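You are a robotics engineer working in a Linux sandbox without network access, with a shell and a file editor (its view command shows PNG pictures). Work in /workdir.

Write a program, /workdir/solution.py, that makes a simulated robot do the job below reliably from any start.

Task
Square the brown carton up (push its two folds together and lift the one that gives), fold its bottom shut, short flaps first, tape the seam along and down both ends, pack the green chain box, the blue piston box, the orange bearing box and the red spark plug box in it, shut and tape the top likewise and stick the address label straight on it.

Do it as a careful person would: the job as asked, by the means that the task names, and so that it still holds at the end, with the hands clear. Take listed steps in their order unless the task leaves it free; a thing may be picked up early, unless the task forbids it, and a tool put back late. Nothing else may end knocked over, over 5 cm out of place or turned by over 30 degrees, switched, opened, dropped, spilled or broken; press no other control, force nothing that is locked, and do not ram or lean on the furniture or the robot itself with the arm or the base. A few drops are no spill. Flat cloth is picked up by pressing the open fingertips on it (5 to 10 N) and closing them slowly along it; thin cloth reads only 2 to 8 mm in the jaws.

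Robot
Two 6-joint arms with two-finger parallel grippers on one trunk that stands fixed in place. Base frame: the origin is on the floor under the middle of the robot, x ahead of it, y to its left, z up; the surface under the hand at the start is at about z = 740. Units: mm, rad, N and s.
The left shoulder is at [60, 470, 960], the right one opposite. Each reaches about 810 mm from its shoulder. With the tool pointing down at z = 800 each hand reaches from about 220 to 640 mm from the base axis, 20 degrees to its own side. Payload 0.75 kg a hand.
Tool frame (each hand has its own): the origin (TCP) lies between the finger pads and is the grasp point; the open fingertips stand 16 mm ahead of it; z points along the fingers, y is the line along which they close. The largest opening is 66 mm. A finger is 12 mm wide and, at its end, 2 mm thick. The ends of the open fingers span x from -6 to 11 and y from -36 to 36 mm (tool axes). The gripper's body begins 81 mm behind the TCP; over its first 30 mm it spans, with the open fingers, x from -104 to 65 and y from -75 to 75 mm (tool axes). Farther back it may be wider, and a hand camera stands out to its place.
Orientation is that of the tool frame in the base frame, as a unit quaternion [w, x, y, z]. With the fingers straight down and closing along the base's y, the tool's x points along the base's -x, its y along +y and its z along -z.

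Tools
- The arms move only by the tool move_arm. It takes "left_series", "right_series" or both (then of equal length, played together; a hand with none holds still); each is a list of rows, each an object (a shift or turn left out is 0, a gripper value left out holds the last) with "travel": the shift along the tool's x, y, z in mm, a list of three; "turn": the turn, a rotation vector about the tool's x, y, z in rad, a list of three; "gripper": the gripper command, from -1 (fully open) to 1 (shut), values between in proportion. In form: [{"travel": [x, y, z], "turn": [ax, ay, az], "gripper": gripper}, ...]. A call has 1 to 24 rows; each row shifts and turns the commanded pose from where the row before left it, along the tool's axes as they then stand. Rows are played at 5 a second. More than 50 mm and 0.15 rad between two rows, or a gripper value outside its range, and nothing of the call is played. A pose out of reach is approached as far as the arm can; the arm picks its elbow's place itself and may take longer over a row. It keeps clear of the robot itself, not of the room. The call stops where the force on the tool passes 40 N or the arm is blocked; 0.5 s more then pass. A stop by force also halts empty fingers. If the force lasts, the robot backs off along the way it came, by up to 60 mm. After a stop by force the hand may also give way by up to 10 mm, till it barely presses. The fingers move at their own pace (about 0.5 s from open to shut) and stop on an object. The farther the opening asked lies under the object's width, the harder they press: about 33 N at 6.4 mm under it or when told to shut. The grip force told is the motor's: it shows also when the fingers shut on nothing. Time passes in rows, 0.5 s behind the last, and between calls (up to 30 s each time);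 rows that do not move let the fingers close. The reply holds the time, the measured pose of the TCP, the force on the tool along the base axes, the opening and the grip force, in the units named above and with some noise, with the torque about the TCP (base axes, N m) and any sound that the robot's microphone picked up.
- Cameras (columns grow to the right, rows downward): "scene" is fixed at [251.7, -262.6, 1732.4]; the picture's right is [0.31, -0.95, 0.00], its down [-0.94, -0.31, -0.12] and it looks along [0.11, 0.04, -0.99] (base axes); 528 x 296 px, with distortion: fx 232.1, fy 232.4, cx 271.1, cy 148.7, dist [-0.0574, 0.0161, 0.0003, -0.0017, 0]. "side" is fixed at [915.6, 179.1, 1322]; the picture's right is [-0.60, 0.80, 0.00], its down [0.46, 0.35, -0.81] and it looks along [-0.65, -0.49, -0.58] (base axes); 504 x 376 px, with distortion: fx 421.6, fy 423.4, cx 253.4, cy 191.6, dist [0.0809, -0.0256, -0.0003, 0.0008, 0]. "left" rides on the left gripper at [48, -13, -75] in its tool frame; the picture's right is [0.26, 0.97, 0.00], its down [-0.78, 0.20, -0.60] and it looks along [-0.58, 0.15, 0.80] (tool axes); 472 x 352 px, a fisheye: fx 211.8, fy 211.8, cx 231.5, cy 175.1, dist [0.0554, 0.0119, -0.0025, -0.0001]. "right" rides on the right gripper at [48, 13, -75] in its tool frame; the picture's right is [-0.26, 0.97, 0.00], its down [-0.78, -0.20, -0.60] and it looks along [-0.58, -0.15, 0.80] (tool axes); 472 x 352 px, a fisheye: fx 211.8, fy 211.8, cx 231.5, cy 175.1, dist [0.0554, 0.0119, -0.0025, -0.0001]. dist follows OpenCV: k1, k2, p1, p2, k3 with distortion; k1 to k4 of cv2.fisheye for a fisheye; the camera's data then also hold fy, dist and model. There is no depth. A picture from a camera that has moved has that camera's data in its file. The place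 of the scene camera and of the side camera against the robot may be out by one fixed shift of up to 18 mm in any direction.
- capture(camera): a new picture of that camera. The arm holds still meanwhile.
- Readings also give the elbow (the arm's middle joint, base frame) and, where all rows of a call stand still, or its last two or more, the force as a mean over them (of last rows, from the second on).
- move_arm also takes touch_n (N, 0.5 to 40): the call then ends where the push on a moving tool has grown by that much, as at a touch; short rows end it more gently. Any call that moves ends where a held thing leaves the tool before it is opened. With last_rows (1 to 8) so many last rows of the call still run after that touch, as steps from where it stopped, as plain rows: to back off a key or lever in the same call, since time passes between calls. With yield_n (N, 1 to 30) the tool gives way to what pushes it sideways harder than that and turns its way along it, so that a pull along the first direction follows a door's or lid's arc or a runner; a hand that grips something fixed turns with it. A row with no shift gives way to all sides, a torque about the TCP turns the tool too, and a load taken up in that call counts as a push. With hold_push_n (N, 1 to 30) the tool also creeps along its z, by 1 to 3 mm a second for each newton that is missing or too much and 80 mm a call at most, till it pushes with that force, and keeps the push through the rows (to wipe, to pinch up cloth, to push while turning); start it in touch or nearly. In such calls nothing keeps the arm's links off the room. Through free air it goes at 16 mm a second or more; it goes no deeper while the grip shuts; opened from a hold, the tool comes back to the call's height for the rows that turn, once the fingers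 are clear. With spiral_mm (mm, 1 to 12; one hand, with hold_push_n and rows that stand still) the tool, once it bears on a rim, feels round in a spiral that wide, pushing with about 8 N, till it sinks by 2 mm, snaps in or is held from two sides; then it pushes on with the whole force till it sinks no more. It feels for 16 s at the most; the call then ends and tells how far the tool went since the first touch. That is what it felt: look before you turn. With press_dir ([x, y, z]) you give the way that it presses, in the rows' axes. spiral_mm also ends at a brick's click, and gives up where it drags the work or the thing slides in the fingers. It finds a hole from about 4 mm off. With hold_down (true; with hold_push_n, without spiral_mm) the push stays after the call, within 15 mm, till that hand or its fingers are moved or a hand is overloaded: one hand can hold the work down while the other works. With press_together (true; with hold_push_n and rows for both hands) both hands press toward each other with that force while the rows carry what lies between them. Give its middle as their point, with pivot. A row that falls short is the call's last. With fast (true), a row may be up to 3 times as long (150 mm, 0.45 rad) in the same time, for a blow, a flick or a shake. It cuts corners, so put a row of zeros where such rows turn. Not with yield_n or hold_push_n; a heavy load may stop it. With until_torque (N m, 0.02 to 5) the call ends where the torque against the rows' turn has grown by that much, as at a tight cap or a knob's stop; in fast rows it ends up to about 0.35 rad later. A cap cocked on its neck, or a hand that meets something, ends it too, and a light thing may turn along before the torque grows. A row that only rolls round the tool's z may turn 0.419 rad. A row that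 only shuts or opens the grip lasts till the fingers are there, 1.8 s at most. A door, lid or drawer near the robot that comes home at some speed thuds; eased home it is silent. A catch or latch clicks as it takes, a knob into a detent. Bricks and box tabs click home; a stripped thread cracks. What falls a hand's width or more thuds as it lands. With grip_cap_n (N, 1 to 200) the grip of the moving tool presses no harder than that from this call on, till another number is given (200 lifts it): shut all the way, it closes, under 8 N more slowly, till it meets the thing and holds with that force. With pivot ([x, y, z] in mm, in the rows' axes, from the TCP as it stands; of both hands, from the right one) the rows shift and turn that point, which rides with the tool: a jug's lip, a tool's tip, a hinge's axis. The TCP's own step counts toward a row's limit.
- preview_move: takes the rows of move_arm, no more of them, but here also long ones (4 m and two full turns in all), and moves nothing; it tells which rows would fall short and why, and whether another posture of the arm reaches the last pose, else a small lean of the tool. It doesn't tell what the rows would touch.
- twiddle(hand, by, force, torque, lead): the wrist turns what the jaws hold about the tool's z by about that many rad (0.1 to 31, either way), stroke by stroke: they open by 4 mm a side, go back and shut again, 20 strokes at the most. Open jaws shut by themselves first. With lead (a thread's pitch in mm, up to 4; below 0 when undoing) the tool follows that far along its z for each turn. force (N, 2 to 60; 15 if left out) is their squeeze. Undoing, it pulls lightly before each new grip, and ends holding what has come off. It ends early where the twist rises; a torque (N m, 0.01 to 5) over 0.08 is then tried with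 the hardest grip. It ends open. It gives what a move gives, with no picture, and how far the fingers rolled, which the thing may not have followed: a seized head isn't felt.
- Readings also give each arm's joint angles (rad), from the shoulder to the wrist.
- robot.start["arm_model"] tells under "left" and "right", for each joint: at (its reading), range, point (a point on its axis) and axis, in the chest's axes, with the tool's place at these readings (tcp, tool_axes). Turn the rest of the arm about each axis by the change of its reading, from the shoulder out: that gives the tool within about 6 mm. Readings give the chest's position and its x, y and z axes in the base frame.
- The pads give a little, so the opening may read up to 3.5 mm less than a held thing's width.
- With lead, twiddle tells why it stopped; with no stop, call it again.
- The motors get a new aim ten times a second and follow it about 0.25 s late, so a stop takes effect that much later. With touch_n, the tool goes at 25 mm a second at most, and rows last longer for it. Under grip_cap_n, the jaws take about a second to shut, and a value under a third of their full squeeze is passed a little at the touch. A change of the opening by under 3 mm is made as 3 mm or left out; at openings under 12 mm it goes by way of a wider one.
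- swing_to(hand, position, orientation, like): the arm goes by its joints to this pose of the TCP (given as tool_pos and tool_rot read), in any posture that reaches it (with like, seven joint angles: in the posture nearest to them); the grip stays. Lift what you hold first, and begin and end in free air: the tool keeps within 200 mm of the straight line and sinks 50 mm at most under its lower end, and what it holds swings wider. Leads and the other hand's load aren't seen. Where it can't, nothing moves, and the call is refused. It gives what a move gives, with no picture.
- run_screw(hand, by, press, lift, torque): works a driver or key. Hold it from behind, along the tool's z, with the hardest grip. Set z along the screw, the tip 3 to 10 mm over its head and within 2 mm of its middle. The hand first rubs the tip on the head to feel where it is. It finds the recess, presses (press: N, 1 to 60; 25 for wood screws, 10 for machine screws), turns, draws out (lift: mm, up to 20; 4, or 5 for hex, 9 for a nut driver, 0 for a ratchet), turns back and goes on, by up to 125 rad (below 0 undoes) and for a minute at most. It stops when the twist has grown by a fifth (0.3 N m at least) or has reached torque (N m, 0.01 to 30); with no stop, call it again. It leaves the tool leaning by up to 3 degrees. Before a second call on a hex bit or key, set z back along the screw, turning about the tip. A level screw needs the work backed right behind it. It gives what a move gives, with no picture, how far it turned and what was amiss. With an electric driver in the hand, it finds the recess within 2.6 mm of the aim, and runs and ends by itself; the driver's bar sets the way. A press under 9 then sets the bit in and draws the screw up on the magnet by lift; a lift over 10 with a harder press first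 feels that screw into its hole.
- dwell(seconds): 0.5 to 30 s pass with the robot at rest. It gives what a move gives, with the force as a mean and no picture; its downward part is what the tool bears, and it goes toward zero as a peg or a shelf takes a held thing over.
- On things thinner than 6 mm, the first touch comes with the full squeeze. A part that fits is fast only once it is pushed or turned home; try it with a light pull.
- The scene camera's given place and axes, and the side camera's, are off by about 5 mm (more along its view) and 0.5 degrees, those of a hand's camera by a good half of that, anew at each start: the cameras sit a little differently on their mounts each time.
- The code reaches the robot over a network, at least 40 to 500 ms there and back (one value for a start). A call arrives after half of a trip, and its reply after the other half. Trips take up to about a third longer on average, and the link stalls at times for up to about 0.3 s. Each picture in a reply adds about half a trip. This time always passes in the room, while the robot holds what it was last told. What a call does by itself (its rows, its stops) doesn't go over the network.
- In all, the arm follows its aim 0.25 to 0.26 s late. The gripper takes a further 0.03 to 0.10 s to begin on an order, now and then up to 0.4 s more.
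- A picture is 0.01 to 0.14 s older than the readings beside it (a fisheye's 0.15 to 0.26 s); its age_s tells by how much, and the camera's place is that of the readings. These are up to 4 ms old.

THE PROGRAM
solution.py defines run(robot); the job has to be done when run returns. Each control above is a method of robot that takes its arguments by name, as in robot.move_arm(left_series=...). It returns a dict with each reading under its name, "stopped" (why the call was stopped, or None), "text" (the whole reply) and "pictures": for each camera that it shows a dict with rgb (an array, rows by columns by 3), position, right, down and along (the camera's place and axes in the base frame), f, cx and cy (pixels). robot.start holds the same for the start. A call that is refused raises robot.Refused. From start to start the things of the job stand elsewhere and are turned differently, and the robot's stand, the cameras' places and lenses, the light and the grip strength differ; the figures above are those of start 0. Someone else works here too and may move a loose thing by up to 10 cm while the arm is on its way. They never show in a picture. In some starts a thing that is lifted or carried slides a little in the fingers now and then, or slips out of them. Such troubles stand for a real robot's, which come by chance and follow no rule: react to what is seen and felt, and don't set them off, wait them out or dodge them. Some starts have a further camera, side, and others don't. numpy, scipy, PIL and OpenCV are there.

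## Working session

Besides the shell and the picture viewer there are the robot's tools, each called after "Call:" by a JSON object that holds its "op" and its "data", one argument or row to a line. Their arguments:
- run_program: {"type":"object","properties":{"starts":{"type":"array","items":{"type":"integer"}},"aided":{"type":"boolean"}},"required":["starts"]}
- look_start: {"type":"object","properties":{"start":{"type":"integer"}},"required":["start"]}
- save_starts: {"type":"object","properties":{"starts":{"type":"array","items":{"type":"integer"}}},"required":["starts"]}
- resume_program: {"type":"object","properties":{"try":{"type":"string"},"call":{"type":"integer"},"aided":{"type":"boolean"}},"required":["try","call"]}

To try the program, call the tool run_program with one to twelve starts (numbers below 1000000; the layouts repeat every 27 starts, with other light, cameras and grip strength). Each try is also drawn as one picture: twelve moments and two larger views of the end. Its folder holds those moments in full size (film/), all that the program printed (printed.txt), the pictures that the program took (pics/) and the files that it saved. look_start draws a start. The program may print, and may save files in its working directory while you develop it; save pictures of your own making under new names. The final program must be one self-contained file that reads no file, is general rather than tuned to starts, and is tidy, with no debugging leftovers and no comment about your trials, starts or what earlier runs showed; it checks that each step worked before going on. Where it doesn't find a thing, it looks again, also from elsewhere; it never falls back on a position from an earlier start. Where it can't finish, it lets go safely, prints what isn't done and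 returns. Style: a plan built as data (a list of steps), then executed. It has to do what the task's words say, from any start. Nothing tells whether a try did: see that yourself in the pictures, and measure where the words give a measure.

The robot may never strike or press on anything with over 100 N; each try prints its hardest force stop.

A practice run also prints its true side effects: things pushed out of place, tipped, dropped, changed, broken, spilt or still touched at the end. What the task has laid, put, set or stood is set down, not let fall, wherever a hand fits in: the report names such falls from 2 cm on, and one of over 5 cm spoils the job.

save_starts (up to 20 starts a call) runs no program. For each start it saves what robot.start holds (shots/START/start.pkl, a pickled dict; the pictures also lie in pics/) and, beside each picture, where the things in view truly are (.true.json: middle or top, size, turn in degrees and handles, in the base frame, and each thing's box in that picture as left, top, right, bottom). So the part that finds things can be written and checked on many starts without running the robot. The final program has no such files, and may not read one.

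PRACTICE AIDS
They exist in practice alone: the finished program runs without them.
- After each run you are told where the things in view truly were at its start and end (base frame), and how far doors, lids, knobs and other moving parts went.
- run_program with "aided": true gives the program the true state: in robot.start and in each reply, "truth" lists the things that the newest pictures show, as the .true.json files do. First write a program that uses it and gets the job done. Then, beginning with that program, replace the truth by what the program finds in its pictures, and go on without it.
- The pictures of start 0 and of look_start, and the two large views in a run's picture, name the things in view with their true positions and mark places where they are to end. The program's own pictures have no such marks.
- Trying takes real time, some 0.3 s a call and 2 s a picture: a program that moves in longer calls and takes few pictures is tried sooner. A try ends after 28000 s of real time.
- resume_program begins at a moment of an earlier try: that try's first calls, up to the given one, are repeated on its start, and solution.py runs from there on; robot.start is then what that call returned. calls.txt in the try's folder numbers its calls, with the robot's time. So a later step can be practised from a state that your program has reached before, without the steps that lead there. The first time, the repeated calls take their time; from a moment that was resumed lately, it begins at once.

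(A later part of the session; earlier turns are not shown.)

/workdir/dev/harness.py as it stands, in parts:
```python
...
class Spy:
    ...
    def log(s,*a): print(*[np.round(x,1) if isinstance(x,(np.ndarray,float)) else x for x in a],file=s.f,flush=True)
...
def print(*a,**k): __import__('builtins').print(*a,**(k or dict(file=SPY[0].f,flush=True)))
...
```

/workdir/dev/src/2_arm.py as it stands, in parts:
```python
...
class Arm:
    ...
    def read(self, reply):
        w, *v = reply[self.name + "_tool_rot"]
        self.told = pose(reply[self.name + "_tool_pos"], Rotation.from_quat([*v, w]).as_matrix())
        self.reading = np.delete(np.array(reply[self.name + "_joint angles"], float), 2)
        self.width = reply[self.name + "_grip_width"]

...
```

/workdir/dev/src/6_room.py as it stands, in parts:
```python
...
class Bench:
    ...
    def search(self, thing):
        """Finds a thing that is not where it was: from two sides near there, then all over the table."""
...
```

```bash
cd /workdir; dev/sum 073; dev/sum 071
```

```text
073_start59 (L5) end #473 994s take the hands clear (29 min) | k [0.122, 0.146, 0.157]
   cover 2699999999999999 99999999999999999999999999999 9999999999999900
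  #382 825s [fold the top long flaps (2] !! ('the long flaps did not fold over') 
  #410 881s [spread the top long flaps ] !! ('the long flaps did not stay open') 
  #427 913s [spread the top long flaps ] !! ('the long flaps did not stay open') 
  #444 944s [spread the top long flaps ] !! ('the long flaps did not stay open') 
  #461 976s [spread the top long flaps ] !! ('the long flaps did not stay open') 
073_start62 (L8) end #728 1590s take the hands clear (49 min) | k [0.123, 0.141, 0.147]
   cover 1599999999999999 79999999999999999999999999999 9999999999999920
  #320 718s [pack the red spark plug bo] !! ('the red spark plug box is not to be seen in the carton') 
  #358 790s [push the carton back (20 m] !! ('the carton did not go where it was pushed') 
   cover 9999999999999999 99800000000000000000000079999 9999300000999999
  #465 1034s [inspect the top tape (29 m] !! ('tape is missing on the seam') 
!! TROUBLE Trouble('tape is missing on the seam') ['inspect_tape:require(np.sum(cover < 0.3) < 2, "tape is missing ']
   cover 9999999999999999 99600000000000000000000079999 9999200000999999
  #536 1188s [inspect the top tape (35 m] !! ('tape is missing on the seam') 
!! TROUBLE Trouble('tape is missing on the seam') ['inspect_tape:require(np.sum(cover < 0.3) < 2, "tape is missing ']
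   cover 9999999999999999 99300000000000000000000099999 9999999985999999
  #607 1343s [inspect the top tape (40 m] !! ('tape is missing on the seam') 
!! TROUBLE Trouble('tape is missing on the seam') ['inspect_tape:require(np.sum(cover < 0.3) < 2, "tape is missing ']
   cover 9999999999999999 99600000000000000000000089999 9999999994999999
  #677 1494s [inspect the top tape (46 m] !! ('tape is missing on the seam') 
!! TROUBLE Trouble('tape is missing on the seam') ['inspect_tape:require(np.sum(cover < 0.3) < 2, "tape is missing ']
073_start65 (L11) end #465 1014s take the hands clear (28 min) | k [0.158, 0.165, 0.17]
   cover 5999999999999995 99999999999999999999999999999 9999999999999960
  #287 658s [pack the green chain box (] !! ('the hand did not get the green chain box') 
  #384 856s [fold the top long flaps (2] !! ('the long flaps did not fold over') 
  #402 892s [spread the top long flaps ] !! ('the long flaps did not stay open') 
  #419 926s [spread the top long flaps ] !! ('the long flaps did not stay open') 
  #436 959s [spread the top long flaps ] !! ('the long flaps did not stay open') 
  #453 994s [spread the top long flaps ] !! ('the long flaps did not stay open') 
073_start68 (L14) end #653 1431s take the hands clear (43 min) | k [0.155, 0.158, 0.163]
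  #32 82s [bring the flat carton with] !! ('there is no place to square the carton up') 
   cover 0000039999999999 79999994000000000999999999999 9999999999999993
  #231 549s [inspect the bottom tape (1] !! ('tape is missing on the seam') 
!! TROUBLE Trouble('tape is missing on the seam') ['inspect_tape:require(np.sum(cover < 0.3) < 2, "tape is missing ']
   cover 0000049999999998 79999994000000000999999999999 9999999999999991
  #302 705s [inspect the bottom tape (2] !! ('tape is missing on the seam') 
!! TROUBLE Trouble('tape is missing on the seam') ['inspect_tape:require(np.sum(cover < 0.3) < 2, "tape is missing ']
   cover 5999999999999997 49999999999999999999999999999 9999999999999992
  #420 970s [pack the orange bearing bo] !! ('the hand did not get the orange bearing box') 
  #568 1266s [fold the top long flaps (3] !! ('the long flaps did not fold over') 
  #587 1305s [spread the top long flaps ] !! ('the long flaps did not stay open') 
  #605 1340s [spread the top long flaps ] !! ('the long flaps did not stay open') 
  #622 1374s [spread the top long flaps ] !! ('the long flaps did not stay open') 
  #640 1409s [spread the top long flaps ] !! ('the long flaps did not stay open') 
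073_start69 (L15) end #583 1230s take the hands clear (38 min) | k [0.164, 0.171, 0.171]
   cover 5999999999999994 39999999999999999999999999999 9999200000000000
  #207 480s [inspect the bottom tape (1] !! ('tape is missing on the near end') 
!! TROUBLE Trouble('tape is missing on the near end') ['inspect_tape:require(np.sum(cover < 0.3) < 2, "tape is missing ']
   cover 7999999999999864 08999999999999999999999999999 9999600000000000
  #278 633s [inspect the bottom tape (2] !! ('tape is missing on the near end') 
!! TROUBLE Trouble('tape is missing on the near end') ['inspect_tape:require(np.sum(cover < 0.3) < 2, "tape is missing ']
   cover 4899999999999995 49999999999999999999999999999 9999999999999930
  #483 1058s [pack the red spark plug bo] !! ('the red spark plug box is not to be seen in the carton') 
  #531 1154s [fold the top long flaps (3] !! ('the long flaps did not fold over') 
  #540 1168s [set the carton at the work] !! ('there is no room or reach to carry the carton') 
  #550 1183s [set the carton at the work] !! ('there is no room or reach to carry the carton') 
  #560 1197s [set the carton at the work] !! ('there is no room or reach to carry the carton') 
  #570 1211s [set the carton at the work] !! ('there is no room or reach to carry the carton') 
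073_start73 (L19) end #434 996s take the hands clear (28 min) | k [0.154, 0.158, 0.158]
   cover 1599999999999999 39999999999999999999999999999 9999999999999930
  #353 833s [fold the top long flaps (2] !! ('the long flaps did not fold over') 
  #371 870s [spread the top long flaps ] !! ('the long flaps did not stay open') 
  #388 905s [spread the top long flaps ] !! ('the long flaps did not stay open') 
  #405 940s [spread the top long flaps ] !! ('the long flaps did not stay open') 
  #422 975s [spread the top long flaps ] !! ('the long flaps did not stay open') 
071_start56 (L2) end #138 329s take the hands clear (8 min) | k [0.026, 0.026, 0.027]
  #80 226s [stand it on its top flaps ] !! ('a move ended early (out of reach)') 
  #93 249s [stand it on its top flaps ] Could not find the carton again: the carton is not to be seen as it should be.
  #107 274s [stand it on its top flaps ] Could not find the carton again: the carton is not to be seen as it should be.
  #121 299s [stand it on its top flaps ] Could not find the carton again: the carton is not to be seen as it should be.
  #135 323s [stand it on its top flaps ] Could not find the carton again: the carton is not to be seen as it should be.
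071_start58 (L4) end #409 873s take the hands clear (22 min) | k [0.138, 0.156, 0.166]
  #63 156s [bring the flat carton with] !! ('the carton did not come to lie within reach') 
   cover 1499999999999996 99999999999999999999999999998 9999999950000000
  #306 704s [pack the orange bearing bo] !! ('a move ended early (stopped in row 6 (right hand): the held thing left the tool; the commanded pose is now the measured one)'
  #335 752s [pack the blue piston box (] !! ('the hand did not get the blue piston box') 
  #353 780s [pack the blue piston box (] !! ('the hand did not get the blue piston box') 
  #369 805s [pack the blue piston box (] !! ('a move ended early (stopped in row 1 (left hand): the force on the tool passed its limit at 40 N (the readings are from after
  #398 852s [pack the blue piston box (] !! ('the hand did not get the blue piston box') 
071_start61 (L7) end #269 620s take the hands clear (16 min) | k [0.155, 0.164, 0.174]
  #117 278s [fold the bottom long flaps] !! ('the long flaps did not fold over') 
  #164 387s [fold the bottom long flaps] !! ('the long flaps did not fold over') 
  #211 495s [fold the bottom long flaps] !! ('the long flaps did not fold over') 
  #258 603s [fold the bottom long flaps] !! ('the long flaps did not fold over') 
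071_start64 (L10) end #363 767s take the hands clear (19 min) | k [0.155, 0.163, 0.166]
   cover 1599999999999999 99999999999999999999999999999 9999999999999910
  #317 699s [pack the red spark plug bo] !! ('the right arm cannot follow its way') 
  #327 714s [pack the red spark plug bo] !! ('there is no place for the red spark plug box') 
  #339 731s [pack the red spark plug bo] !! ('there is no place for the red spark plug box') 
  #351 748s [pack the red spark plug bo] !! ('there is no place for the red spark plug box') 
071_start66 (L12) end #807 1879s take the hands clear (49 min) | k [0.113, 0.113, 0.12]
   cover 0000027999999995 19999999999999999999999999999 9999200000000000
  #186 475s [inspect the bottom tape (1] !! ('tape is missing on the near end') 
!! TROUBLE Trouble('tape is missing on the near end') ['inspect_tape:require(np.sum(cover < 0.3) < 2, "tape is missing ']
   cover 0000016999999997 29999999999999999999999999999 9999300000000000
  #257 642s [inspect the bottom tape (1] !! ('tape is missing on the near end') 
!! TROUBLE Trouble('tape is missing on the near end') ['inspect_tape:require(np.sum(cover < 0.3) < 2, "tape is missing ']
   cover 0000026999999996 16999999999999999999999999999 9999500000000000
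  #328 808s [inspect the bottom tape (2] !! ('tape is missing on the near end') 
!! TROUBLE Trouble('tape is missing on the near end') ['inspect_tape:require(np.sum(cover < 0.3) < 2, "tape is missing ']
  #348 848s [take the tape gun for the ] !! ('a move ended early (stopped in row 5 (right hand): the held thing left the tool; the commanded pose is now the measured one)'
   cover 6999999999999964 28999999999999999999999999999 9999300000000000
  #424 1024s [inspect the bottom tape (2] !! ('tape is missing on the near end') 
!! TROUBLE Trouble('tape is missing on the near end') ['inspect_tape:require(np.sum(cover < 0.3) < 2, "tape is missing ']
   cover 8999999999999975 99999999999999999999999999999 9999999999999999
  #696 1652s [take the address label (43] !! ('the hand did not get the label') 
  #755 1787s [inspect the address label ] !! ('the label does not lie straight on the top') 
  #768 1810s [inspect the address label ] !! ('the label does not lie straight on the top') 
  #781 1833s [inspect the address label ] !! ('the label does not lie straight on the top') 
  #794 1854s [inspect the address label ] !! ('the label does not lie straight on the top') 
071_start72 (L18) end #546 1167s take the hands clear (29 min) | k [0.11, 0.114, 0.116]
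   cover 0000015999999999 99999999999999999999999999999 9999999980000000
   cover 9831126999999999 19999999999999999999999999999 9999999994000039
  #458 1022s [take the address label (25] !! ('the hand did not get the label') 
  #481 1064s [take the address label (26] !! ('the hand did not get the label') 
  #506 1104s [take the address label (27] !! ('the label does not stay in its place') 
  #531 1141s [take the address label (28] !! ('the label does not stay in its place') 
```

```bash
cd /workdir; grep -n "^==" runs/073_start62/log.txt | sed -n '20,45p'; awk '/== tape the top seam/{c++} c==1' runs/073_start62/log.txt | head -60 | cut -c1-230
```

```text
223:== pack the orange bearing box (15 min)
250:== pack the blue piston box (16 min)
279:== pack the green chain box (17 min)
306:== pack the red spark plug box (18 min)
341:== pack the red spark plug box (20 min)
346:== push the carton back (20 min)
377:== push the carton back (22 min)
386:== set the carton at the work place to shut its top (23 min)
389:== spread the top long flaps (23 min)
392:== fold the top short flaps (23 min)
404:== fold the top long flaps (23 min)
413:== have the carton in place to tape its top (24 min)
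416:== take the tape gun for the top (24 min)
428:== tape the top seam (25 min)
466:== put the tape gun back after the top (28 min)
476:== inspect the top tape (29 min)
491:== have the carton in place to tape its top (30 min)
494:== take the tape gun for the top (30 min)
504:== tape the top seam (31 min)
542:== put the tape gun back after the top (34 min)
552:== inspect the top tape (35 min)
567:== have the carton in place to tape its top (35 min)
570:== take the tape gun for the top (35 min)
580:== tape the top seam (36 min)
618:== put the tape gun back after the top (40 min)
628:== inspect the top tape (40 min)
== tape the top seam (25 min)
#417 923s L [343 -80 935] e[ 4 -1  5] w66.0 f6
#418 926s L [342 -80 864] e[ 3 -1 -1] p[  0   0 -10] w65.3 f12
#419 927s L [341 -81 854] e[ 2 -2  6] p[  0   0 -18] w49.3 f24
#420 933s R [ 514 -281 1118] e[ 2 -3 -2] w21.8 f17
#421 936s R [ 576 -211 1050] e[ 2 -2 -2] w21.8 f21
      steer x-129 z27 model 2 seen -1 k0.46 seam -2.0 0.0
#423 938s R [ 576 -210 1051] e[ 3  0 -2] w21.8 f13
      steer x-129 z27 model 2 seen -2 k0.46 seam -2.0 0.0
#425 942s R [ 551 -196  988] e[ 5 -2 -7] p[-5  3  1] w22.4 f22 heard: rip
#426 944s R [ 536 -175 1030] e[-9 19 -2] p[-5  3  2] w21.8 f7 heard: rip
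#427 946s R [ 545 -191 1058] e[ 5 -1 -9] w21.8 f21
      steer x-98 z32 model 6 seen 5 k0.79 seam -2.0 0.5
#429 948s R [ 545 -190 1035] e[  3  -3 -12] p[ 0  0 -7] w21.8 f2
      steer x-98 z9 model 7 seen 5 k0.67 seam -2.0 0.5
#431 952s R [ 486 -149 1035] e[ -1   5 -15] p[-2  1 -7] w21.8 f17
      steer x-47 z4 model 5 seen 3 k0.48 seam -2.0 0.5
#433 954s R [ 442 -124 1037] e[ -2   5 -16] p[-2  1 -7] w21.8 f15
      steer x-7 z3 model 8 seen 5 k0.48 seam -3.0 0.0
#435 957s R [ 408 -104 1037] e[ -2   4 -15] p[-2  1 -7] w21.8 f14 heard: snap
      steer x32 z3 model 10 seen 5 k0.48 seam -4.0 1.5
#437 959s L [332 -71 871] e[ 6  0 -4] w50.3 f14
#438 961s L [377  40 875] e[ 4 -1  0] w0.0 f11
#439 966s L [468 -65 898] e[ 2 -1  5] w0.0 f17
#440 968s L [469 -65 895] e[3 0 5] w0.0 f14
#441 971s L [454 -92 850] e[ 4 -2  4] p[  0   0 -18] w0.0 f19
#442 976s R [ 288  -32 1035] e[  2   0 -12] p[ 0  0 -7] w21.8 f14
#443 981s R [189  31 938] e[ 8  1 -7] p[ 0  0 -8] w21.8 f12 heard: rip
#444 983s R [166  44 925] e[  8   1 -13] p[ 0  0 -7] w21.8 f14
#445 985s R [148  57 919] e[ 8  3 -4] w21.8 f14
#446 986s R [173  46 923] e[14  3 -4] p[ 4 -3  0] w21.8 f17 heard: rip
#447 988s R [186  43 906] e[24  2 10] p[ 5 -3  0] w23.1 f9
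#448 992s R [ 261   -8 1021] e[15  3 23] w23.5 f15 heard: rip, rip
#449 996s R [ 215   11 1096] e[ 2  4 -7] w21.8 f10 heard: snap
#450 998s L [468 -64 881] e[ 2  1 -9] w0.0 f12
#451 1002s L [ 320  329 1024] e[ 0 -1  0] w66.0 f9
   T#452 pic126 BT:90 BW:90 FT:90 LT:90 RT:90 RW:89 | carton [355, -170, 792] y148.0 t90 | gun [230, -17, 1068] y-29.0 t90
   -> resume at 453
== put the tape gun back after the top (28 min)
#454 1009s R [ 463 -290 1044] e[ 1  1 -4] w21.8 f14
#455 1013s R [ 465 -485  972] e[-2  0 -1] w21.8 f2
#456 1016s R [ 466 -484  862] e[-1  1 -1] w21.8 f2
#457 1020s R [ 425 -487  756] e[0 3 0] w21.8 f10
#458 1022s R [ 425 -487  756] e[0 3 0] w66.0 f1
#459 1024s R [ 423 -486  883] e[-2  4 -3] w66.0 f6
   find tape gun True 1.38 [ 482. -462.] 8 err [ 6.3 -4.4] -1.5
   T#461 pic128 BT:90 BW:90 FT:90 LT:90 LW:89 RT:90 | carton [355, -170, 792] y148.0 t90 | gun [476, -458, 769] y10.0 t0
   -> resume at 462
== inspect the top tape (29 min)
#463 1029s R [ 522 -213  963] e[ 2 -1  0] w66.0 f19
#465 1034s L [261 -12 954] e[3 0 1] w66.0 f12
   locate [ 396. -113.] y147 shear 92 flaps [90 90 90 90] k0.192 0.8s err [ 4. -5.] -1.4 sh2 fl[0 0 0 0]
   cover 9999999999999999 99800000000000000000000079999 9999300000999999
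!! TROUBLE Trouble('tape is missing on the seam') ['inspect_tape:require(np.sum(cover < 0.3) < 2, "tape is missing ']
   T#467 pic131 BT:90 BW:90 FT:90 LT:90 LW:89 RT:90 RW:89 | carton [355, -170, 792] y148.0 t90 | gun [476, -458, 769] y10.0 t0
Could not inspect the top tape: tape is missing on the seam.
#469 1036s L [264 -13 956] e[ 2 -1  2] w66.0 f4 R [ 524 -211  962] e[ 1  1 -1] w66.0 f18
#470 1038s L [264 -13 956] e[ 3 -2  2] w66.0 f2 R [ 524 -212  963] e[2 0 0] w66.0 f18
#471 1040s L [ 264  -12 1040] e[ 3  0 -4] w66.0 f5
#472 1042s R [ 524 -211 1053] e[2 1 0] w66.0 f21
```

```bash
cd /workdir; cat dev/harness.py; sed -n 1,250p dev/src/2_arm.py
```

```text
# ================= development harness =================
import pickle, time, traceback, os, glob, copy
np.set_printoptions(suppress=True,linewidth=200)
class Spy:
    def __init__(s, robot):
        s.robot=robot; s.start=robot.start; s.Refused=robot.Refused; s.n=0; s.pics=[]; s.truth={}; s.fresh={}; s.clock=robot.start.get('clock',0)
        s.f=open('log.txt','w'); s.t0=time.time(); s.rig=None; s.rec=[]; s.see(robot.start); s.last=robot.start; s.step=''
    def see(s,r):
        t=r.get('truth')
        if t:
            t=t['things'] if isinstance(t,dict) else t
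            s.fresh={x['name']:x for x in t}; s.truth.update(s.fresh)
    def log(s,*a): print(*[np.round(x,1) if isinstance(x,(np.ndarray,float)) else x for x in a],file=s.f,flush=True)
    def capture(s,camera):
        r=s.robot.capture(camera=camera); s.n+=1; s.see(r)
        s.pics.append(dict(cam=camera,name='#%d'%s.n,pic=r['pictures'][camera],q={a.name:a.reading.copy() for a in s.rig.arms},w={a.name:a.width for a in s.rig.arms},truth=dict(s.fresh),n=s.n,step=s.step))
        return r
    def __getattr__(s,k):
        def call(**kw):
            r=getattr(s.robot,k)(**kw); s.n+=1; s.clock=r.get('clock',s.clock); s.last=r; return r
        return call
    def report(s,arms):
        r=s.last; extra=[l for l in r['text'].split('\n') if not any(k in l for k in ['_tool_','_wrist_force','_ft_torque','_grip_width','_finger_force','_joint angles','_elbow','chest ','clock','joints allow','_mean force','stops so far'])]
        o=['%s %s e%s%s w%.1f f%.0f'%(a.name[0].upper(),apply(a.at,16*Z).round().astype(int),a.miss.round().astype(int),' p%s'%a.push.round().astype(int) if a.push.any() else '',a.width,norm(r[a.name+'_wrist_force'])) for a in arms]
        s.rec+=[(a.name,a.order.copy(),a.reading.copy(),a.sense.copy(),a.push.copy(),a.aim-a.zero,s.n) for a in arms]
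        s.log('#%d %.0fs'%(s.n,s.clock),*o,*[e[:160] for e in extra])
    def state(s,cam=None):
        if cam: s.capture(cam)
        t=s.truth; ab=lambda k:''.join(w[0] for w in k.split()[2:] if w!='flap').upper()
        o=['%s:%d'%(ab(k),v['now']) for k,v in sorted(s.fresh.items()) if 'now' in v]
        for k in ('brown carton','brown carton inside','red tape gun'):
            if k in s.fresh and (k!='red tape gun' or 'gun' in s.step or 'tape' in s.step): o.append('| %s %s y%s t%s'%(k.split()[-1],[int(x) for x in t[k].get('centre',t[k].get('top'))],t[k].get('yaw'),t[k].get('tilt')))
        for k in list(BOXES)+['address label']:
            if k in s.fresh and k in s.step: o.append('| %s %s y%s t%s'%(k.split()[0],[int(x) for x in t[k]['centre']],t[k].get('yaw'),t[k].get('tilt')))
        s.log('   T#%d pic%d'%(s.n,len(s.pics)-1),*o)
    def dump(s,**kw): pickle.dump(dict(pics=s.pics,rec=s.rec,**kw),open('dump.pkl','wb'))
_send=Rig.send
def _spied(self,tracks,grips,options):
    try: _send(self,tracks,grips,options)
    finally: self.robot.report(list(tracks))
Rig.send=_spied
TRUE={'tape gun':('red tape gun',0),'flat carton':('brown carton',0),'address label':('address label',90)}
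SPY=[]
_find=Thing.find
def _found(self,views,reach=None,taken=()):
    ok=_find(self,views,reach,taken); s=SPY[0]; k,dy=TRUE.get(self.name,(self.name,0)); t=s.truth.get(k)
    e='' if not(ok and t) else 'err %s %.1f'%((self.place[:2]-t['centre'][:2]).round(1),wrap(self.turn-t['yaw']-dy,self.period or 360))
    if reach or not ok: s.log('   find',self.name,ok,'%.2f'%self.score,'' if not ok else '%s %.0f'%(self.place[:2].round(),self.turn),e)
    return ok
Thing.find=_found
_likeliest=likeliest
def likeliest(views,cartons):
    t0=time.process_time(); fit=_likeliest(views,cartons); c=fit.carton; s=SPY[0]; e=''
    s.located.append((len(s.pics),len(views),[dict(vars(x)) for x in cartons],0,0))
    try:
        t=true_carton(s.truth,c); e='err %s %.1f sh%.0f fl%s'%((c.pose[:2,3]-t.pose[:2,3]).round(),wrap(bearing(c.along)-bearing(t.along),180),c.shear-t.shear,np.subtract(c.flaps,t.flaps).round().astype(int))
    except Exception: pass
    s.log('   locate %s y%.0f shear %.0f flaps %s k%.3f %.1fs'%(c.pose[:2,3].round(),bearing(c.along),c.shear,np.round(c.flaps).astype(int),fit.clarity,time.process_time()-t0),e)
    return fit

def roller_truth(spy,bench):
    spy.capture('scene'); g=spy.fresh.get('red tape gun'); w=spy.truth['brown carton']
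    if not g: return spy.log('   gun unseen')
    arm=bench.right; G=arm.at@inverse(GUN_HANGING); c=np.array(g['centre']); h=np.array(g['handles'][0])
    def res(v):
        R=G[:3,:3]@Rotation.from_rotvec(v).as_matrix()
        return np.r_[h-c-R@[-93.5,-18,0],1.5*(np.degrees(np.arccos(abs(R[2,2])))-g['tilt']),v*12]
    v=least_squares(res,np.zeros(3)).x; R=G[:3,:3]@Rotation.from_rotvec(v).as_matrix()
    C=bench.carton; yaw=bearing(C.along); yaw+=wrap(w['yaw']-yaw,180); F=on_table(*w['centre'][:2],yaw)
    F=F@pose((0,72*np.sign(apply(inverse(F),C.pose[:3,3])[1]),C.rim))
    f=lambda p:apply(inverse(F),p).round().astype(int)
    spy.log('      roller true',f(c+R@[141.5,-50.5,0]),'model',apply(inverse(C.pose@pose(C.rim*Z)),apply(G,ROLLER)).round().astype(int),'aim',apply(inverse(C.pose@pose(C.rim*Z)),apply(arm.goal@inverse(GUN_HANGING),ROLLER)).round().astype(int),'twist',np.degrees(v).round().astype(int),'carton',apply(inverse(C.pose),F[:3,3])[:2].round().astype(int),round(yaw-bearing(C.along)))
_move=Rig.move
def _traced(self,ways,*a,**k):
    _move(self,ways,*a,**k); spy=SPY[0]
    if TRACE and spy.step.startswith('tape') and self.right in ways and spy.truth: roller_truth(spy,spy.bench)
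Rig.move=_traced
def tape_cover(views, carton):
    sides = np.arange(-40, 41, 2); out=[]
    for course,seeing in (([(-104, z) for z in range(0, -64, -4)],views[:1]), ([(x, 6) for x in range(-98, 99, 7)],views), ([(104, z) for z in range(0, -64, -4)],views[1:])):
        grid = np.array([[carton.point(x, y, z) for y in range(-16,17,2)] for x, z in course])
        c=np.max([sample(v.looks("orange"), v.project(grid)).mean(1) for v in seeing], 0)
        out.append(''.join(str(min(9,int(10*k))) for k in c))
    print('   cover',out[0][::-1],out[1],out[2])
def _enc(b,v):
    if isinstance(v,Arm): return ('@arm',v.name)
    if isinstance(v,Thing): return ('@thing',v.name)
    if isinstance(v,Carton): return ('@carton',dict(vars(v)))
    if isinstance(v,Load): return ('@load',tuple(v))
    if isinstance(v,dict): return ('@dict',[(_enc(b,k),_enc(b,x)) for k,x in v.items()])
    if isinstance(v,list): return [_enc(b,x) for x in v]
    return v
def _carton(d):
    d=dict(d)
    if 'short' in d: d['flaps']=(d.pop('long'),d.pop('short'))*2
    return Carton(**d)
def true_carton(tr,g):
    w=tr['brown carton']; now=lambda k,d=None:tr.get('brown carton '+k,{}).get('now',d)
    shear=now('left wall',now('right wall')); shear=180-now('back wall',180-g.shear) if shear is None else shear
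    if abs(g.pose[2,2])<0.5: return lying(on_table(*w['centre'][:2],w['yaw']),shear)
    up=w['centre'][2]<820; end=' top flap' if up else ' bottom flap'
    F=on_table(*w['centre'][:2],w['yaw'])
    if up: C=Carton(F@pose(-SHORT/2*heading(180-shear)),180-shear,ON_BOTTOM); names=['back','right','front','left']
    else: C=Carton(F@pose(SHORT/2*heading(shear)),shear,ON_FLAPS); names=['front','right','back','left']
    if C.along@g.along<0: C=replace(C,pose=C.pose@pose(R=rz(180))); names=names[2:]+names[:2]
    return replace(C,flaps=tuple(now(n+end,a) for n,a in zip(names,g.flaps)))
def _things(b): return {t.name:t for t in (b.gun,b.label,b.flat,b.leaflet,*b.boxes.values())}
def _dec(b,v):
    if isinstance(v,list): return [_dec(b,x) for x in v]
    if isinstance(v,tuple) and v and isinstance(v[0],str):
        if v[0]=='@arm': return getattr(b,v[1])
        if v[0]=='@thing': return _things(b)[v[1]]
        if v[0]=='@carton': return _carton(v[1])
        if v[0]=='@load': return Load(*v[1])
        if v[0]=='@dict': return {_dec(b,k):_dec(b,x) for k,x in v[1]}
    return v
def snapshot(b):
    return dict(arms={a.name:{k:_enc(b,v) for k,v in vars(a).items()} for a in b.arms},things={k:t.pose for k,t in _things(b).items()},
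        bench={k:_enc(b,v) for k,v in vars(b).items() if k not in ('rig','arms','left','right','move','slide','grip','gun','label','flat','leaflet','boxes') and not callable(v)})
def restore(b,d):
    for a in b.arms: vars(a).update({k:_dec(b,v) for k,v in d['arms'][a.name].items()})
    for k,t in _things(b).items(): t.pose=d['things'][k]
    vars(b).update({k:_dec(b,v) for k,v in d['bench'].items()})
    if b.gun_place is None and b.gun in b.held.values(): b.gun_place=b.gun.pose
def key_of(r): return np.r_[r['clock'],r['left_joint angles'],r['right_joint angles']]
class Stop(Exception): pass
def print(*a,**k): __import__('builtins').print(*a,**(k or dict(file=SPY[0].f,flush=True)))
STOP=None; AGAIN=False; TRACE=False
def run(robot):
    spy=Spy(robot); SPY[:]=[spy]; spy.located=[]; first=0; snap=None; snaps=[]
    if robot.start['clock']>1:
        key=key_of(robot.start); c=[]
        for f in glob.glob('/workdir/runs/*/keys.pkl'):
            c+=[(np.abs((k-key)*np.r_[0.02,np.ones(14)]).max(),f,i) for i,k in enumerate(pickle.load(open(f,'rb')))]
        d,f,i=min(c); all_=pickle.load(open(f.replace('keys','snaps'),'rb')); snap=all_['snaps'][i]; spy.start=all_['start']
        spy.n=snap['n']; first=[s.what for s in PLAN].index(snap['done'])+1; spy.truth={**snap['truth'],**spy.truth}; spy.log('resumed',f,snap['done'],'%.4f'%d)
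    start={k:v for k,v in spy.start.items()}
    bench=Bench(spy); spy.rig=bench.rig; spy.bench=bench
    if snap:
        restore(bench,snap['state'])
        if bench.held.get(bench.right) is bench.gun:
            held=inverse(GUN_HANGING); bench.right.load=Load(filling(bench.gun.solids(held)), 3.5, apply(held, (20, -5, 29)), apply(held, ROLLER))
    def keep():
        pickle.dump(dict(start=start,snaps=snaps),open('snaps.pkl','wb')); pickle.dump([s['key'] for s in snaps],open('keys.pkl','wb'))
    def wrapped(step):
        def action(bench,*a):
            spy.step=step.what; spy.log('==',step.what,'(%.0f min)'%((time.time()-spy.t0)/60))
            try: step.action(bench,*a)
            except Exception as e:
                spy.log('!! TROUBLE',repr(e),[x.name+':'+x.line[:50] for x in traceback.extract_tb(e.__traceback__)][1:-1][:4]); spy.state('scene')
                if 'side' in start['pictures']: spy.capture('side')
                spy.bad=snapshot(bench)
                if not AGAIN or not isinstance(e,(Trouble,spy.Refused)): spy.log(traceback.format_exc()[-300:] if not isinstance(e,Trouble) else ''); raise Stop()
                raise
            spy.state('scene'); spy.dwell(seconds=0.5); snaps.append(dict(done=step.what,n=spy.n,key=key_of(spy.last),state=snapshot(bench),truth=dict(spy.truth))); keep()
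            spy.log('   -> resume at',spy.n)
            if STOP and STOP in step.what: raise Stop()
        return step._replace(action=action)
    spy.bad=None
    try: execute(bench,[wrapped(s) for s in PLAN[first:]])
    except Stop: pass
    except Exception: spy.log(traceback.format_exc()[-600:])
    spy.dump(start=start,located=spy.located,state=spy.bad or snapshot(bench))
# ---------------------------------------------------------------- the arms

LOW = np.array([-3.054, -1.815, 0.035, -3.054, 0.10, -3.054])
HIGH = np.array([3.054, 1.2217, 3.1067, 3.054, 2.199, 3.054])
FLANGE = np.array([[0, 0, 1.0], [0, 1, 0], [-1, 0, 0]])
UPPER_ARM, FOREARM, HAND = np.array([60, 0, 300.0]), 300.0, 200.0
STICKING = np.array([5.0, 11.5, 10.0, 4.0, 2.5, 5.0]) / 1000  # rad by which a moving joint trails
GIVE = np.array([13.0, 4.0, 3.7, 12.0, 4.5, 12.0]) / 1e6  # rad per N mm
OPEN = 66.0

# The hand as balls in the tool frame; a finger's y is counted from its pad.
FINGER = np.array([(x, r, z, r) for z, r, xs in ((12, 3, (-1, 6)), (0, 4, (-3, 9)), (-16, 6, (-4, 12)),
                                                 (-38, 9, (-5, 16)), (-60, 12, (-6, 20))) for x in xs], float)
PALM = np.array([(x, y, -93, 13) for x in (-17, 17) for y in (-62, -31, 0, 31, 62)]
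                + [(46, 0, -82, 19), (-82, 0, -110, 24), (-50, 0, -120, 24),
                   (0, 0, -130, 38), (0, 0, -165, 36), (0, 0, -200, 36)], float)
TIPS = 2 * len(FINGER)

Aim = namedtuple("Aim", "pose push", defaults=[NONE])
Load = namedtuple("Load", "balls weight centre nose", defaults=[np.zeros((0, 4)), 0.0, NONE, NONE])


class Arm:
    """One arm's kinematics and state. Joint angles are true ones: the reading plus the zero error."""

    def __init__(self, name, start):
        self.name = name
        self.side = 1 if name == "right" else -1
        self.shoulder = np.array([60, -470 * self.side, 960.0])
        self.zero = np.zeros(6)
        self.load = Load()
        self.softness, self.lessons = np.array([0.35, 0.7]), [(0.01, 0, 0.0035), (0, 0.01, 0.007)]
        self.read(start)
        self.opening = self.width
        self.mount = inverse(self.told) @ camera_pose(start["pictures"][name])
        self.blind = np.zeros(np.shape(start["pictures"][name]["rgb"])[:2], bool)
        self.table_tones = NONE
        self.emptied = False  # whether what it held has left the fingers
        self.lost = False  # whether its commanded pose is in doubt
        self.restart()

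    def read(self, reply):
        w, *v = reply[self.name + "_tool_rot"]
        self.told = pose(reply[self.name + "_tool_pos"], Rotation.from_quat([*v, w]).as_matrix())
        self.reading = np.delete(np.array(reply[self.name + "_joint angles"], float), 2)
        self.width = reply[self.name + "_grip_width"]

    def restart(self):
        """Takes the measured pose as the commanded one, as the robot does after a stop."""
        self.command, self.order, self.aim = self.told, self.reading, self.reading + self.zero
        self.sense, self.push = np.zeros(6), NONE

    def regain(self):
        """Works the commanded pose out from where the arm has come to rest in free air."""
        self.aim, self.lost = self.reading + self.zero, False
        self.order = self.order_for(self.aim, self.sense, NONE)
        self.command = self.forward(self.order)

    @property
    def goal(self):
        return self.forward(self.aim)

    @property
    def at(self):
        return self.forward(self.reading + self.zero)

    @property
    def miss(self):
        """By how much the tool is off its goal."""
        return self.at[:3, 3] - self.goal[:3, 3]

    def chain(self, q):
        """The tool's pose, and a point on and the direction of each joint's axis."""
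        s, a = self.side, np.degrees(q)
        waist = rz(s * a[0])
        elbow = self.shoulder + waist @ ry(a[1]) @ UPPER_ARM
        forearm = waist @ ry(a[1] + a[2] - 90)
        wrist = elbow + FOREARM * forearm[:, 0]
        rolled = forearm @ rx(s * a[3])
        hand = rolled @ ry(a[4]) @ rx(s * a[5])
        points = [self.shoulder, self.shoulder, elbow, wrist, wrist, wrist]
        directions = [s * Z, waist[:, 1], waist[:, 1], s * forearm[:, 0], rolled[:, 1], s * hand[:, 0]]
        return pose(wrist + HAND * hand[:, 0], hand @ FLANGE), points, directions

    def forward(self, q):
        return self.chain(q)[0]

    def solve(self, T):
        """The joint angles for a tool pose, elbow up and wrist bent down; None if there are none."""
        w = T[:3, 3] - HAND * T[:3, 2] - self.shoulder
        d, upper, s = norm(w), norm(UPPER_ARM), self.side
        if not 120 < d < upper + FOREARM - 2:
            return None
        waist, rise = np.arctan2(w[1], w[0]), np.arcsin(w[2] / d)
        up = rise + np.arccos((upper ** 2 + d * d - FOREARM ** 2) / (2 * upper * d))
        fore = rise - np.arccos((FOREARM ** 2 + d * d - upper ** 2) / (2 * FOREARM * d))
        lift = np.arctan2(UPPER_ARM[2], UPPER_ARM[0]) - up
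        M = (rz(np.degrees(waist)) @ ry(-np.degrees(fore))).T @ T[:3, :3] @ FLANGE.T
        q = np.array([s * waist, lift, np.pi / 2 - lift - fore, s * np.arctan2(M[1, 0], -M[2, 0]),
                      np.arccos(np.clip(M[0, 0], -1, 1)), s * np.arctan2(M[0, 1], M[0, 2])])
        return q if self.slack(q) > 0 else None

    def slack(self, q):
        """How far the joints are from their ends, in rad."""
        return min((q - self.zero - LOW).min(), (HIGH - q + self.zero).min())

    def yielding(self, q, sense, push):
        """By how much the joints fall short of their order at q: by sag, by friction, and under load and push."""
        T, points, directions = self.chain(q)
        R, load = T[:3, :3], self.load
        upper, fore, hand = points[2] - points[1], points[3] - points[2], 100 * R[:, 2] - 12 * R[:, 0]
        weights = [NONE, 44 * upper + 44 * fore + 33 * hand, 30 * (fore + hand), 70 * hand, 56 * hand, 60 * hand]
        force = push + load.weight * Z
        torque = cross(R @ load.nose, push) + cross(R @ load.centre, load.weight * Z)
        sag = [cross(a, w)[2] / 1e6 for a, w in zip(directions, weights)]
        strain = [a @ (cross(T[:3, 3] - p, force) + torque) for p, a in zip(points, directions)]
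        return np.array([sag, STICKING * sense, GIVE * strain])

    def order_for(self, q, sense, push):
        """What the soft joints must be told so that they come to rest at q."""
        return q - self.zero + [*self.softness, 1] @ self.yielding(q, sense, push)

    def learn(self):
        """Fits this arm's sag and friction anew, after a move through free air."""
        sag, friction, strain = self.yielding(self.aim, self.sense, self.push)
        self.lessons += list(zip(sag, friction, self.order - self.reading - strain))[:3]
        table = np.array(self.lessons)
        self.softness = np.linalg.lstsq(table[:, :2], table[:, 2], rcond=None)[0].clip(0, 1.3)

    def balls(self, q, opening=None, load=None):
        """The arm as balls: the fingers first, then the rest of the hand, the links and the load."""
        T, points, _ = self.chain(q)
        finger = FINGER + [0, (self.opening if opening is None else opening) / 2, 0, 0]
        links = [(*(a + (b - a) * k), 30) for a, b, ks in ((points[3], points[2], np.linspace(0.15, 1, 6)),
                                                           (points[2], points[1], (0.2, 0.4, 0.6))) for k in ks]
        hand = np.vstack([finger, finger * [1, -1, 1, 1], PALM])
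        return np.vstack([moved(T, hand), links, moved(T, (load or self.load).balls)])


def clearance(a, b):
    """The least distance between two sets of balls."""
    return (norm(a[:, None, :3] - b[None, :, :3]) - a[:, None, 3] - b[None, :, 3]).min()


def as_aims(way):
    way = way if isinstance(way, list) else [way]
    return [a if isinstance(a, Aim) else Aim(a) for a in way]


def subdivide(ways, step, turn):
    """Cuts the arms' ways, which are of equal length, into equally many short steps."""
    fine = {arm: way[:1] for arm, way in ways.items()}
    for i in range(1, len(next(iter(ways.values())))):
        legs = {arm: way[i - 1:i + 1] for arm, way in ways.items()}
        rows = max(max(*np.divide(apart(a.pose, b.pose), (step, turn)), norm(a.push - b.push) / 4, 1)
                   for a, b in legs.values())
        rows = int(np.ceil(rows - 1e-6))
        for arm, (a, b) in legs.items():
            fine[arm] += [Aim(between(a.pose, b.pose, k), a.push + (b.push - a.push) * k)
                          for k in np.arange(1, rows + 1) / rows]
    return fine


class Rig:
    """Moves the two arms and takes pictures."""

    def __init__(self, robot):
        self.robot = robot
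        self.left, self.right = self.arms = Arm("left", robot.start), Arm("right", robot.start)
        self.sounds = []

    def other(self, arm):
        return self.left if arm is self.right else self.right

    def take(self, reply):
        for arm in self.arms:
            arm.read(reply)
        for line in reply["text"].splitlines():
            if "heard:" in line:
                self.sounds += line.split("heard:")[1].replace(",", " ").split()
        return reply

    def play(self, paths, grips=None, settle=1, **options):
        """Takes the arms through lists of (joint angles, push); grips are openings in mm."""
        grips, tracks = grips or {}, {}
        length = max([len(path) for path in paths.values()], default=0) + settle
        for arm in (a for a in self.arms if a in paths or a in grips):
            path = paths.get(arm) or [(arm.aim, arm.push)]
            q, sense = arm.aim, arm.sense
            tracks[arm] = [(q, sense, arm.push, arm.order, arm.command)]
            for following, push in path + path[-1:] * (length - len(path)):
                q, sense = following, np.clip(sense + (following - q) / 0.002, -1, 1)
                order = arm.order_for(q, sense, push)
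                tracks[arm].append((q, sense, push, order, arm.forward(order)))
            arm.opening = grips.get(arm, arm.opening)
        i = 0
        while i < length:
            if any(np.greater(apart(t[i][4], t[i + 1][4]), (48, 0.145)).any() for t in tracks.values()):
                for arm, track in tracks.items():
                    middle = [(a + b) / 2 for a, b in zip(track[i][:4], track[i + 1][:4])]
                    track.insert(i + 1, (*middle, arm.forward(middle[3])))
                length += 1
            else:
                i += 1
        for first in range(0, length if tracks else 0, 24):
            self.send({arm: track[first:first + 25] for arm, track in tracks.items()}, grips, options)

    def send(self, tracks, grips, options):
        series = {}
        for arm, track in tracks.items():
            grip = {"gripper": float(1 - 2 * grips[arm] / OPEN)} if arm in grips else {}
            steps = [inverse(a[4]) @ b[4] for a, b in zip(track, track[1:])]
            series[arm.name + "_series"] = [
                {"travel": d[:3, 3].tolist(), "turn": rotvec(d[:3, :3]).tolist(), **grip} for d in steps]
        reply = self.take(self.robot.move_arm(**series, **options))
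        for arm, track in tracks.items():
            arm.aim, arm.sense, arm.push, arm.order, arm.command = track[-1]
        if reply["stopped"] or "out of reach" in reply["text"]:
            for arm in tracks:
                arm.restart()
                arm.lost = not reply["stopped"]
                arm.emptied |= "%s hand): the held thing left" % arm.name in reply["text"]
            raise Trouble("a move ended early (%s)" % (reply["stopped"] or "out of reach"))

    def move(self, ways, grips=None, step=12, turn=0.11, settle=1):
        """Takes the tools along straight lines through poses, or through aims that also push."""
        ways = {arm: [Aim(arm.goal, arm.push)] + as_aims(way) for arm, way in ways.items()}
        paths = {arm: [(arm.solve(a.pose), a.push) for a in way[1:]]
                 for arm, way in subdivide(ways, step, turn).items()}
        for arm, path in paths.items():
            qs = [arm.aim] + [q for q, _ in path]
            if any(q is None for q in qs) or np.abs(np.diff(qs, axis=0)).max() > 1:
                raise Trouble("the %s arm cannot follow its way" % arm.name)
        self.play(paths, grips, settle)

    def grip(self, grips, **options):
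        self.play({}, grips, settle=2, **options)
        for arm in grips:
            arm.opening, arm.emptied = arm.width, False

    def slide(self, offsets, **manner):
        """Shifts the tools and ends their push."""
        self.move({arm: shift(arm.goal, offset) for arm, offset in offsets.items()}, **manner)

    def look(self, arm):
        return View(self.robot.capture(camera=arm.name)["pictures"][arm.name], arm, self.other(arm))
```

```bash
cd /workdir; cat > dev/tapes <<'EOF'
#!/usr/bin/env python
"""tapes <run prefix>: one block per tape run"""
import glob,sys,re
for p in sys.argv[1:]:
  for d in sorted(glob.glob('/workdir/runs/%s*'%p)):
    L=open(d+'/log.txt').read().split('\n'); on=False
    for l in L:
        if l.startswith('== tape'): on=True; st=[]; snd=[]; name=l[12:15]; n=0; es=[]
        elif on and l.startswith('=='): on=False; print(d[-11:],name,' '.join(st),'|',' '.join(es))
        elif on:
            m=re.search(r'steer x(\S+) z(\S+) model (\S+) seen (\S+)',l)
            if m and int(m.group(1))>-100: st.append('z%s/y%s'%(m.group(2),m.group(4)))
            m=re.match(r'#\d+ \d+s R \[.*?\] e\[(.*?)\](.*)',l)
            if m:
                e=[int(x) for x in m.group(1).split()]; s=m.group(2)
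                es.append('%d%s'%(e[2],'R'*s.count('rip')+'S'*s.count('snap')))
        if 'cover' in l: print('       ',l.strip()[6:])
EOF
chmod +x dev/tapes; dev/tapes 071 073
```

```text
071_start58 bot z35/y-3 z20/y-1 z21/y-3 z21/y-3 z20/y-2 | -2 -2 -1 -2 -5R 2R -7 -1R 2R 2RR 2R 1RRR -3 -6R -1 -8R 0R -4 -2S
        1499999999999996 99999999999999999999999999998 9999999950000000
071_start64 bot z31/y-8 z22/y-5 z22/y-5 z23/y-5 z23/y-4 | -8 -3 0 -2 -6R 3R -10 1R 3RR 4R 4R 3RR -3 -6R -2 -9R -1R -3R -2S
        1599999999999999 99999999999999999999999999999 9999999999999910
071_start66 bot z33/y0 z15/y4 z15/y2 z15/y3 z15/y4 | -2 -1 -2 -8 -7R -4R -8R -5 -4RR -3R -4R -4RR -9R -13R -8 -13R -1 -7 -4S
        0000027999999995 19999999999999999999999999999 9999200000000000
        UBLE Trouble('tape is missing on the near end') ['inspect_tape:require(np.sum(cover < 0.3) < 2, "tape is missing ']
071_start66 bot z33/y2 z6/y4 z5/y5 z5/y9 z5/y-2 | -1 -2 -1 -2 -7R 2R -8 -16 -14 -14 -14S -12 -8R -13 -4 -6 11 -5 -2S
        0000016999999997 29999999999999999999999999999 9999300000000000
        UBLE Trouble('tape is missing on the near end') ['inspect_tape:require(np.sum(cover < 0.3) < 2, "tape is missing ']
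071_start66 bot z36/y6 z18/y-1 z18/y1 z18/y2 | -2 -2 1 -8 -4R -4R -5R -5 -1R -1R -1R -1RRR -5 -9R -3 -9R -1 -4 -5S
        0000026999999996 16999999999999999999999999999 9999500000000000
        UBLE Trouble('tape is missing on the near end') ['inspect_tape:require(np.sum(cover < 0.3) < 2, "tape is missing ']
071_start66 bot z28/y4 z15/y4 z16/y1 z16/y0 | -4 -6 -7 -15 -11R -13R -13 -5R -1 -2R -2R -5RRR -14 -15R -16 -20R -13 -13 -11S
        6999999999999964 28999999999999999999999999999 9999300000000000
        UBLE Trouble('tape is missing on the near end') ['inspect_tape:require(np.sum(cover < 0.3) < 2, "tape is missing ']
071_start66 top z27/y0 z18/y-3 z18/y-2 z18/y-4 | -6 -7 -7 -10R -12R -13 -2R 0RR 0R 0RR -6RR -15 -16R -15 -19R -12R -15S -19
        8999999999999975 99999999999999999999999999999 9999999999999999
071_start72 bot z33/y0 z14/y2 z14/y1 z14/y0 z15/y-4 | 2 0 -1 0 -5R -3R -8R -6 -4R -4RR -3R -4RRR -7 -13R -8 -14R -5R -9S -6
        0000015999999999 99999999999999999999999999999 9999999980000000
071_start72 top z34/y2 z15/y4 z15/y-3 z15/y-2 z15/y-4 | 2 1 1 0 -5R -6R -6 -5R -3RR -3R -3RR -3RRR -7R -14 -8 -14R -3R -9S -13
        9831126999999999 19999999999999999999999999999 9999999994000039
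073_start59 bot z35/y-1 z13/y3 z14/y-5 z13/y-1 z13/y-1 | -2 -2 -1 -3 -6R 6R -6 -7 -5R -5RR -5R -5RRR -6 -9R -5 -10R -3R -6S -4
        2699999999999999 99999999999999999999999999999 9999999999999900
073_start62 bot z34/y-1 z15/y1 z15/y-2 z14/y-1 z14/y-4 | -3 -2 -1 -6R -2R -7R -7 -4RR -5R -4R -5RRR -4 -7R 0 -10R 0R -6S 0
        1599999999999999 79999999999999999999999999999 9999999999999920
073_start62 top z32/y5 z9/y5 z4/y3 z3/y5 z3/y5 | -2 -2 -2 -7R -2R -9 -12 -15 -16 -15S -12 -7R -13 -4 -4R 10 23RR -7S
        9999999999999999 99800000000000000000000079999 9999300000999999
        UBLE Trouble('tape is missing on the seam') ['inspect_tape:require(np.sum(cover < 0.3) < 2, "tape is missing ']
073_start62 top z34/y2 z10/y5 z4/y5 z3/y6 z3/y0 | -1 0 0 -5R -1R -7 -11 -16 -16 -16S -12 -6R -13 -4 -6R 14 -5S -7
        9999999999999999 99600000000000000000000079999 9999200000999999
        UBLE Trouble('tape is missing on the seam') ['inspect_tape:require(np.sum(cover < 0.3) < 2, "tape is missing ']
073_start62 top z33/y3 z10/y6 z5/y5 z5/y8 z5/y-3 | -1 0 -1 -4R 0R -8 -11 -14 -14 -14S -12 -6R -14 -5 -6R 13 -6RSS -8
        9999999999999999 99300000000000000000000099999 9999999985999999
        UBLE Trouble('tape is missing on the seam') ['inspect_tape:require(np.sum(cover < 0.3) < 2, "tape is missing ']
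073_start62 top z35/y3 z3/y6 z3/y9 z4/y10 | -2 0 -1 -4R -2R -6 -11 -16 -16 -14S -13 -7R -12 -3 -4R 14 23RR -8S
        9999999999999999 99600000000000000000000089999 9999999994999999
        UBLE Trouble('tape is missing on the seam') ['inspect_tape:require(np.sum(cover < 0.3) < 2, "tape is missing ']
073_start65 bot z34/y1 z15/y3 z16/y-1 z16/y0 z16/y-3 | -5 -5 -1 -4 -3R 1R -6R -6 -3RR -3R -2R -1RR -4 -8R -2 -8R 0R -3S 0
        5999999999999995 99999999999999999999999999999 9999999999999960
073_start68 bot z32/y1 z8/y4 z7/y2 z7/y4 z8/y5 | -2 -9 -8R 0R -9 -13 -12R -12 -11 -8R -6RRR -11 -4 -7R -2R -5S -1
        0000039999999999 79999994000000000999999999999 9999999999999993
        UBLE Trouble('tape is missing on the seam') ['inspect_tape:require(np.sum(cover < 0.3) < 2, "tape is missing ']
073_start68 bot z33/y2 z8/y3 z8/y4 z9/y-1 z9/y1 | -4 -11 -6R 1R -8 -14 -11 -10 -9S -7R -6R -11R -4 -8R -1R -4S -1
        0000049999999998 79999994000000000999999999999 9999999999999991
        UBLE Trouble('tape is missing on the seam') ['inspect_tape:require(np.sum(cover < 0.3) < 2, "tape is missing ']
073_start68 bot z35/y-1 z19/y0 z20/y-1 z20/y-1 z21/y-1 | -2 -10 -7R -2R -7 -2R 1RR 1R 2R 1RR -6 -6R -6 -9R 0R -4S -4
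        5999999999999997 49999999999999999999999999999 9999999999999992
073_start69 bot z34/y-4 z18/y-2 z18/y-2 z17/y-2 | -1 0 1 1 -5R -1R -7 -2R -1R 0R -1R 1RRR -4 -6R -3 -10R -2 -6S -3
        5999999999999994 39999999999999999999999999999 9999200000000000
        UBLE Trouble('tape is missing on the near end') ['inspect_tape:require(np.sum(cover < 0.3) < 2, "tape is missing ']
073_start69 bot z32/y-3 z4/y2 z4/y0 z4/y5 z4/y-1 | -3 -2 1 -2 -5R 1R -9 -17 -15 -15 -15S -12 -6R -13 -5 -5R 13 -6S -3
        7999999999999864 08999999999999999999999999999 9999600000000000
        UBLE Trouble('tape is missing on the near end') ['inspect_tape:require(np.sum(cover < 0.3) < 2, "tape is missing ']
073_start69 bot z34/y1 z15/y0 z14/y0 z14/y-1 z15/y1 | -1 0 1 -3 -5R 1RR -7 -5 -4R -4RR -3R -1RRR -4 -9R -2 -10R 0R -7S -2
        4899999999999995 49999999999999999999999999999 9999999999999930
073_start73 bot z34/y-3 z16/y1 z16/y-2 z16/y0 z16/y-3 | -2 -2 -2 -6R -2R -7R -6 -3RR -2R -3R -1RR -6RR -12R -6 -10R -2R -5S -1
        1599999999999999 39999999999999999999999999999 9999999999999930
```

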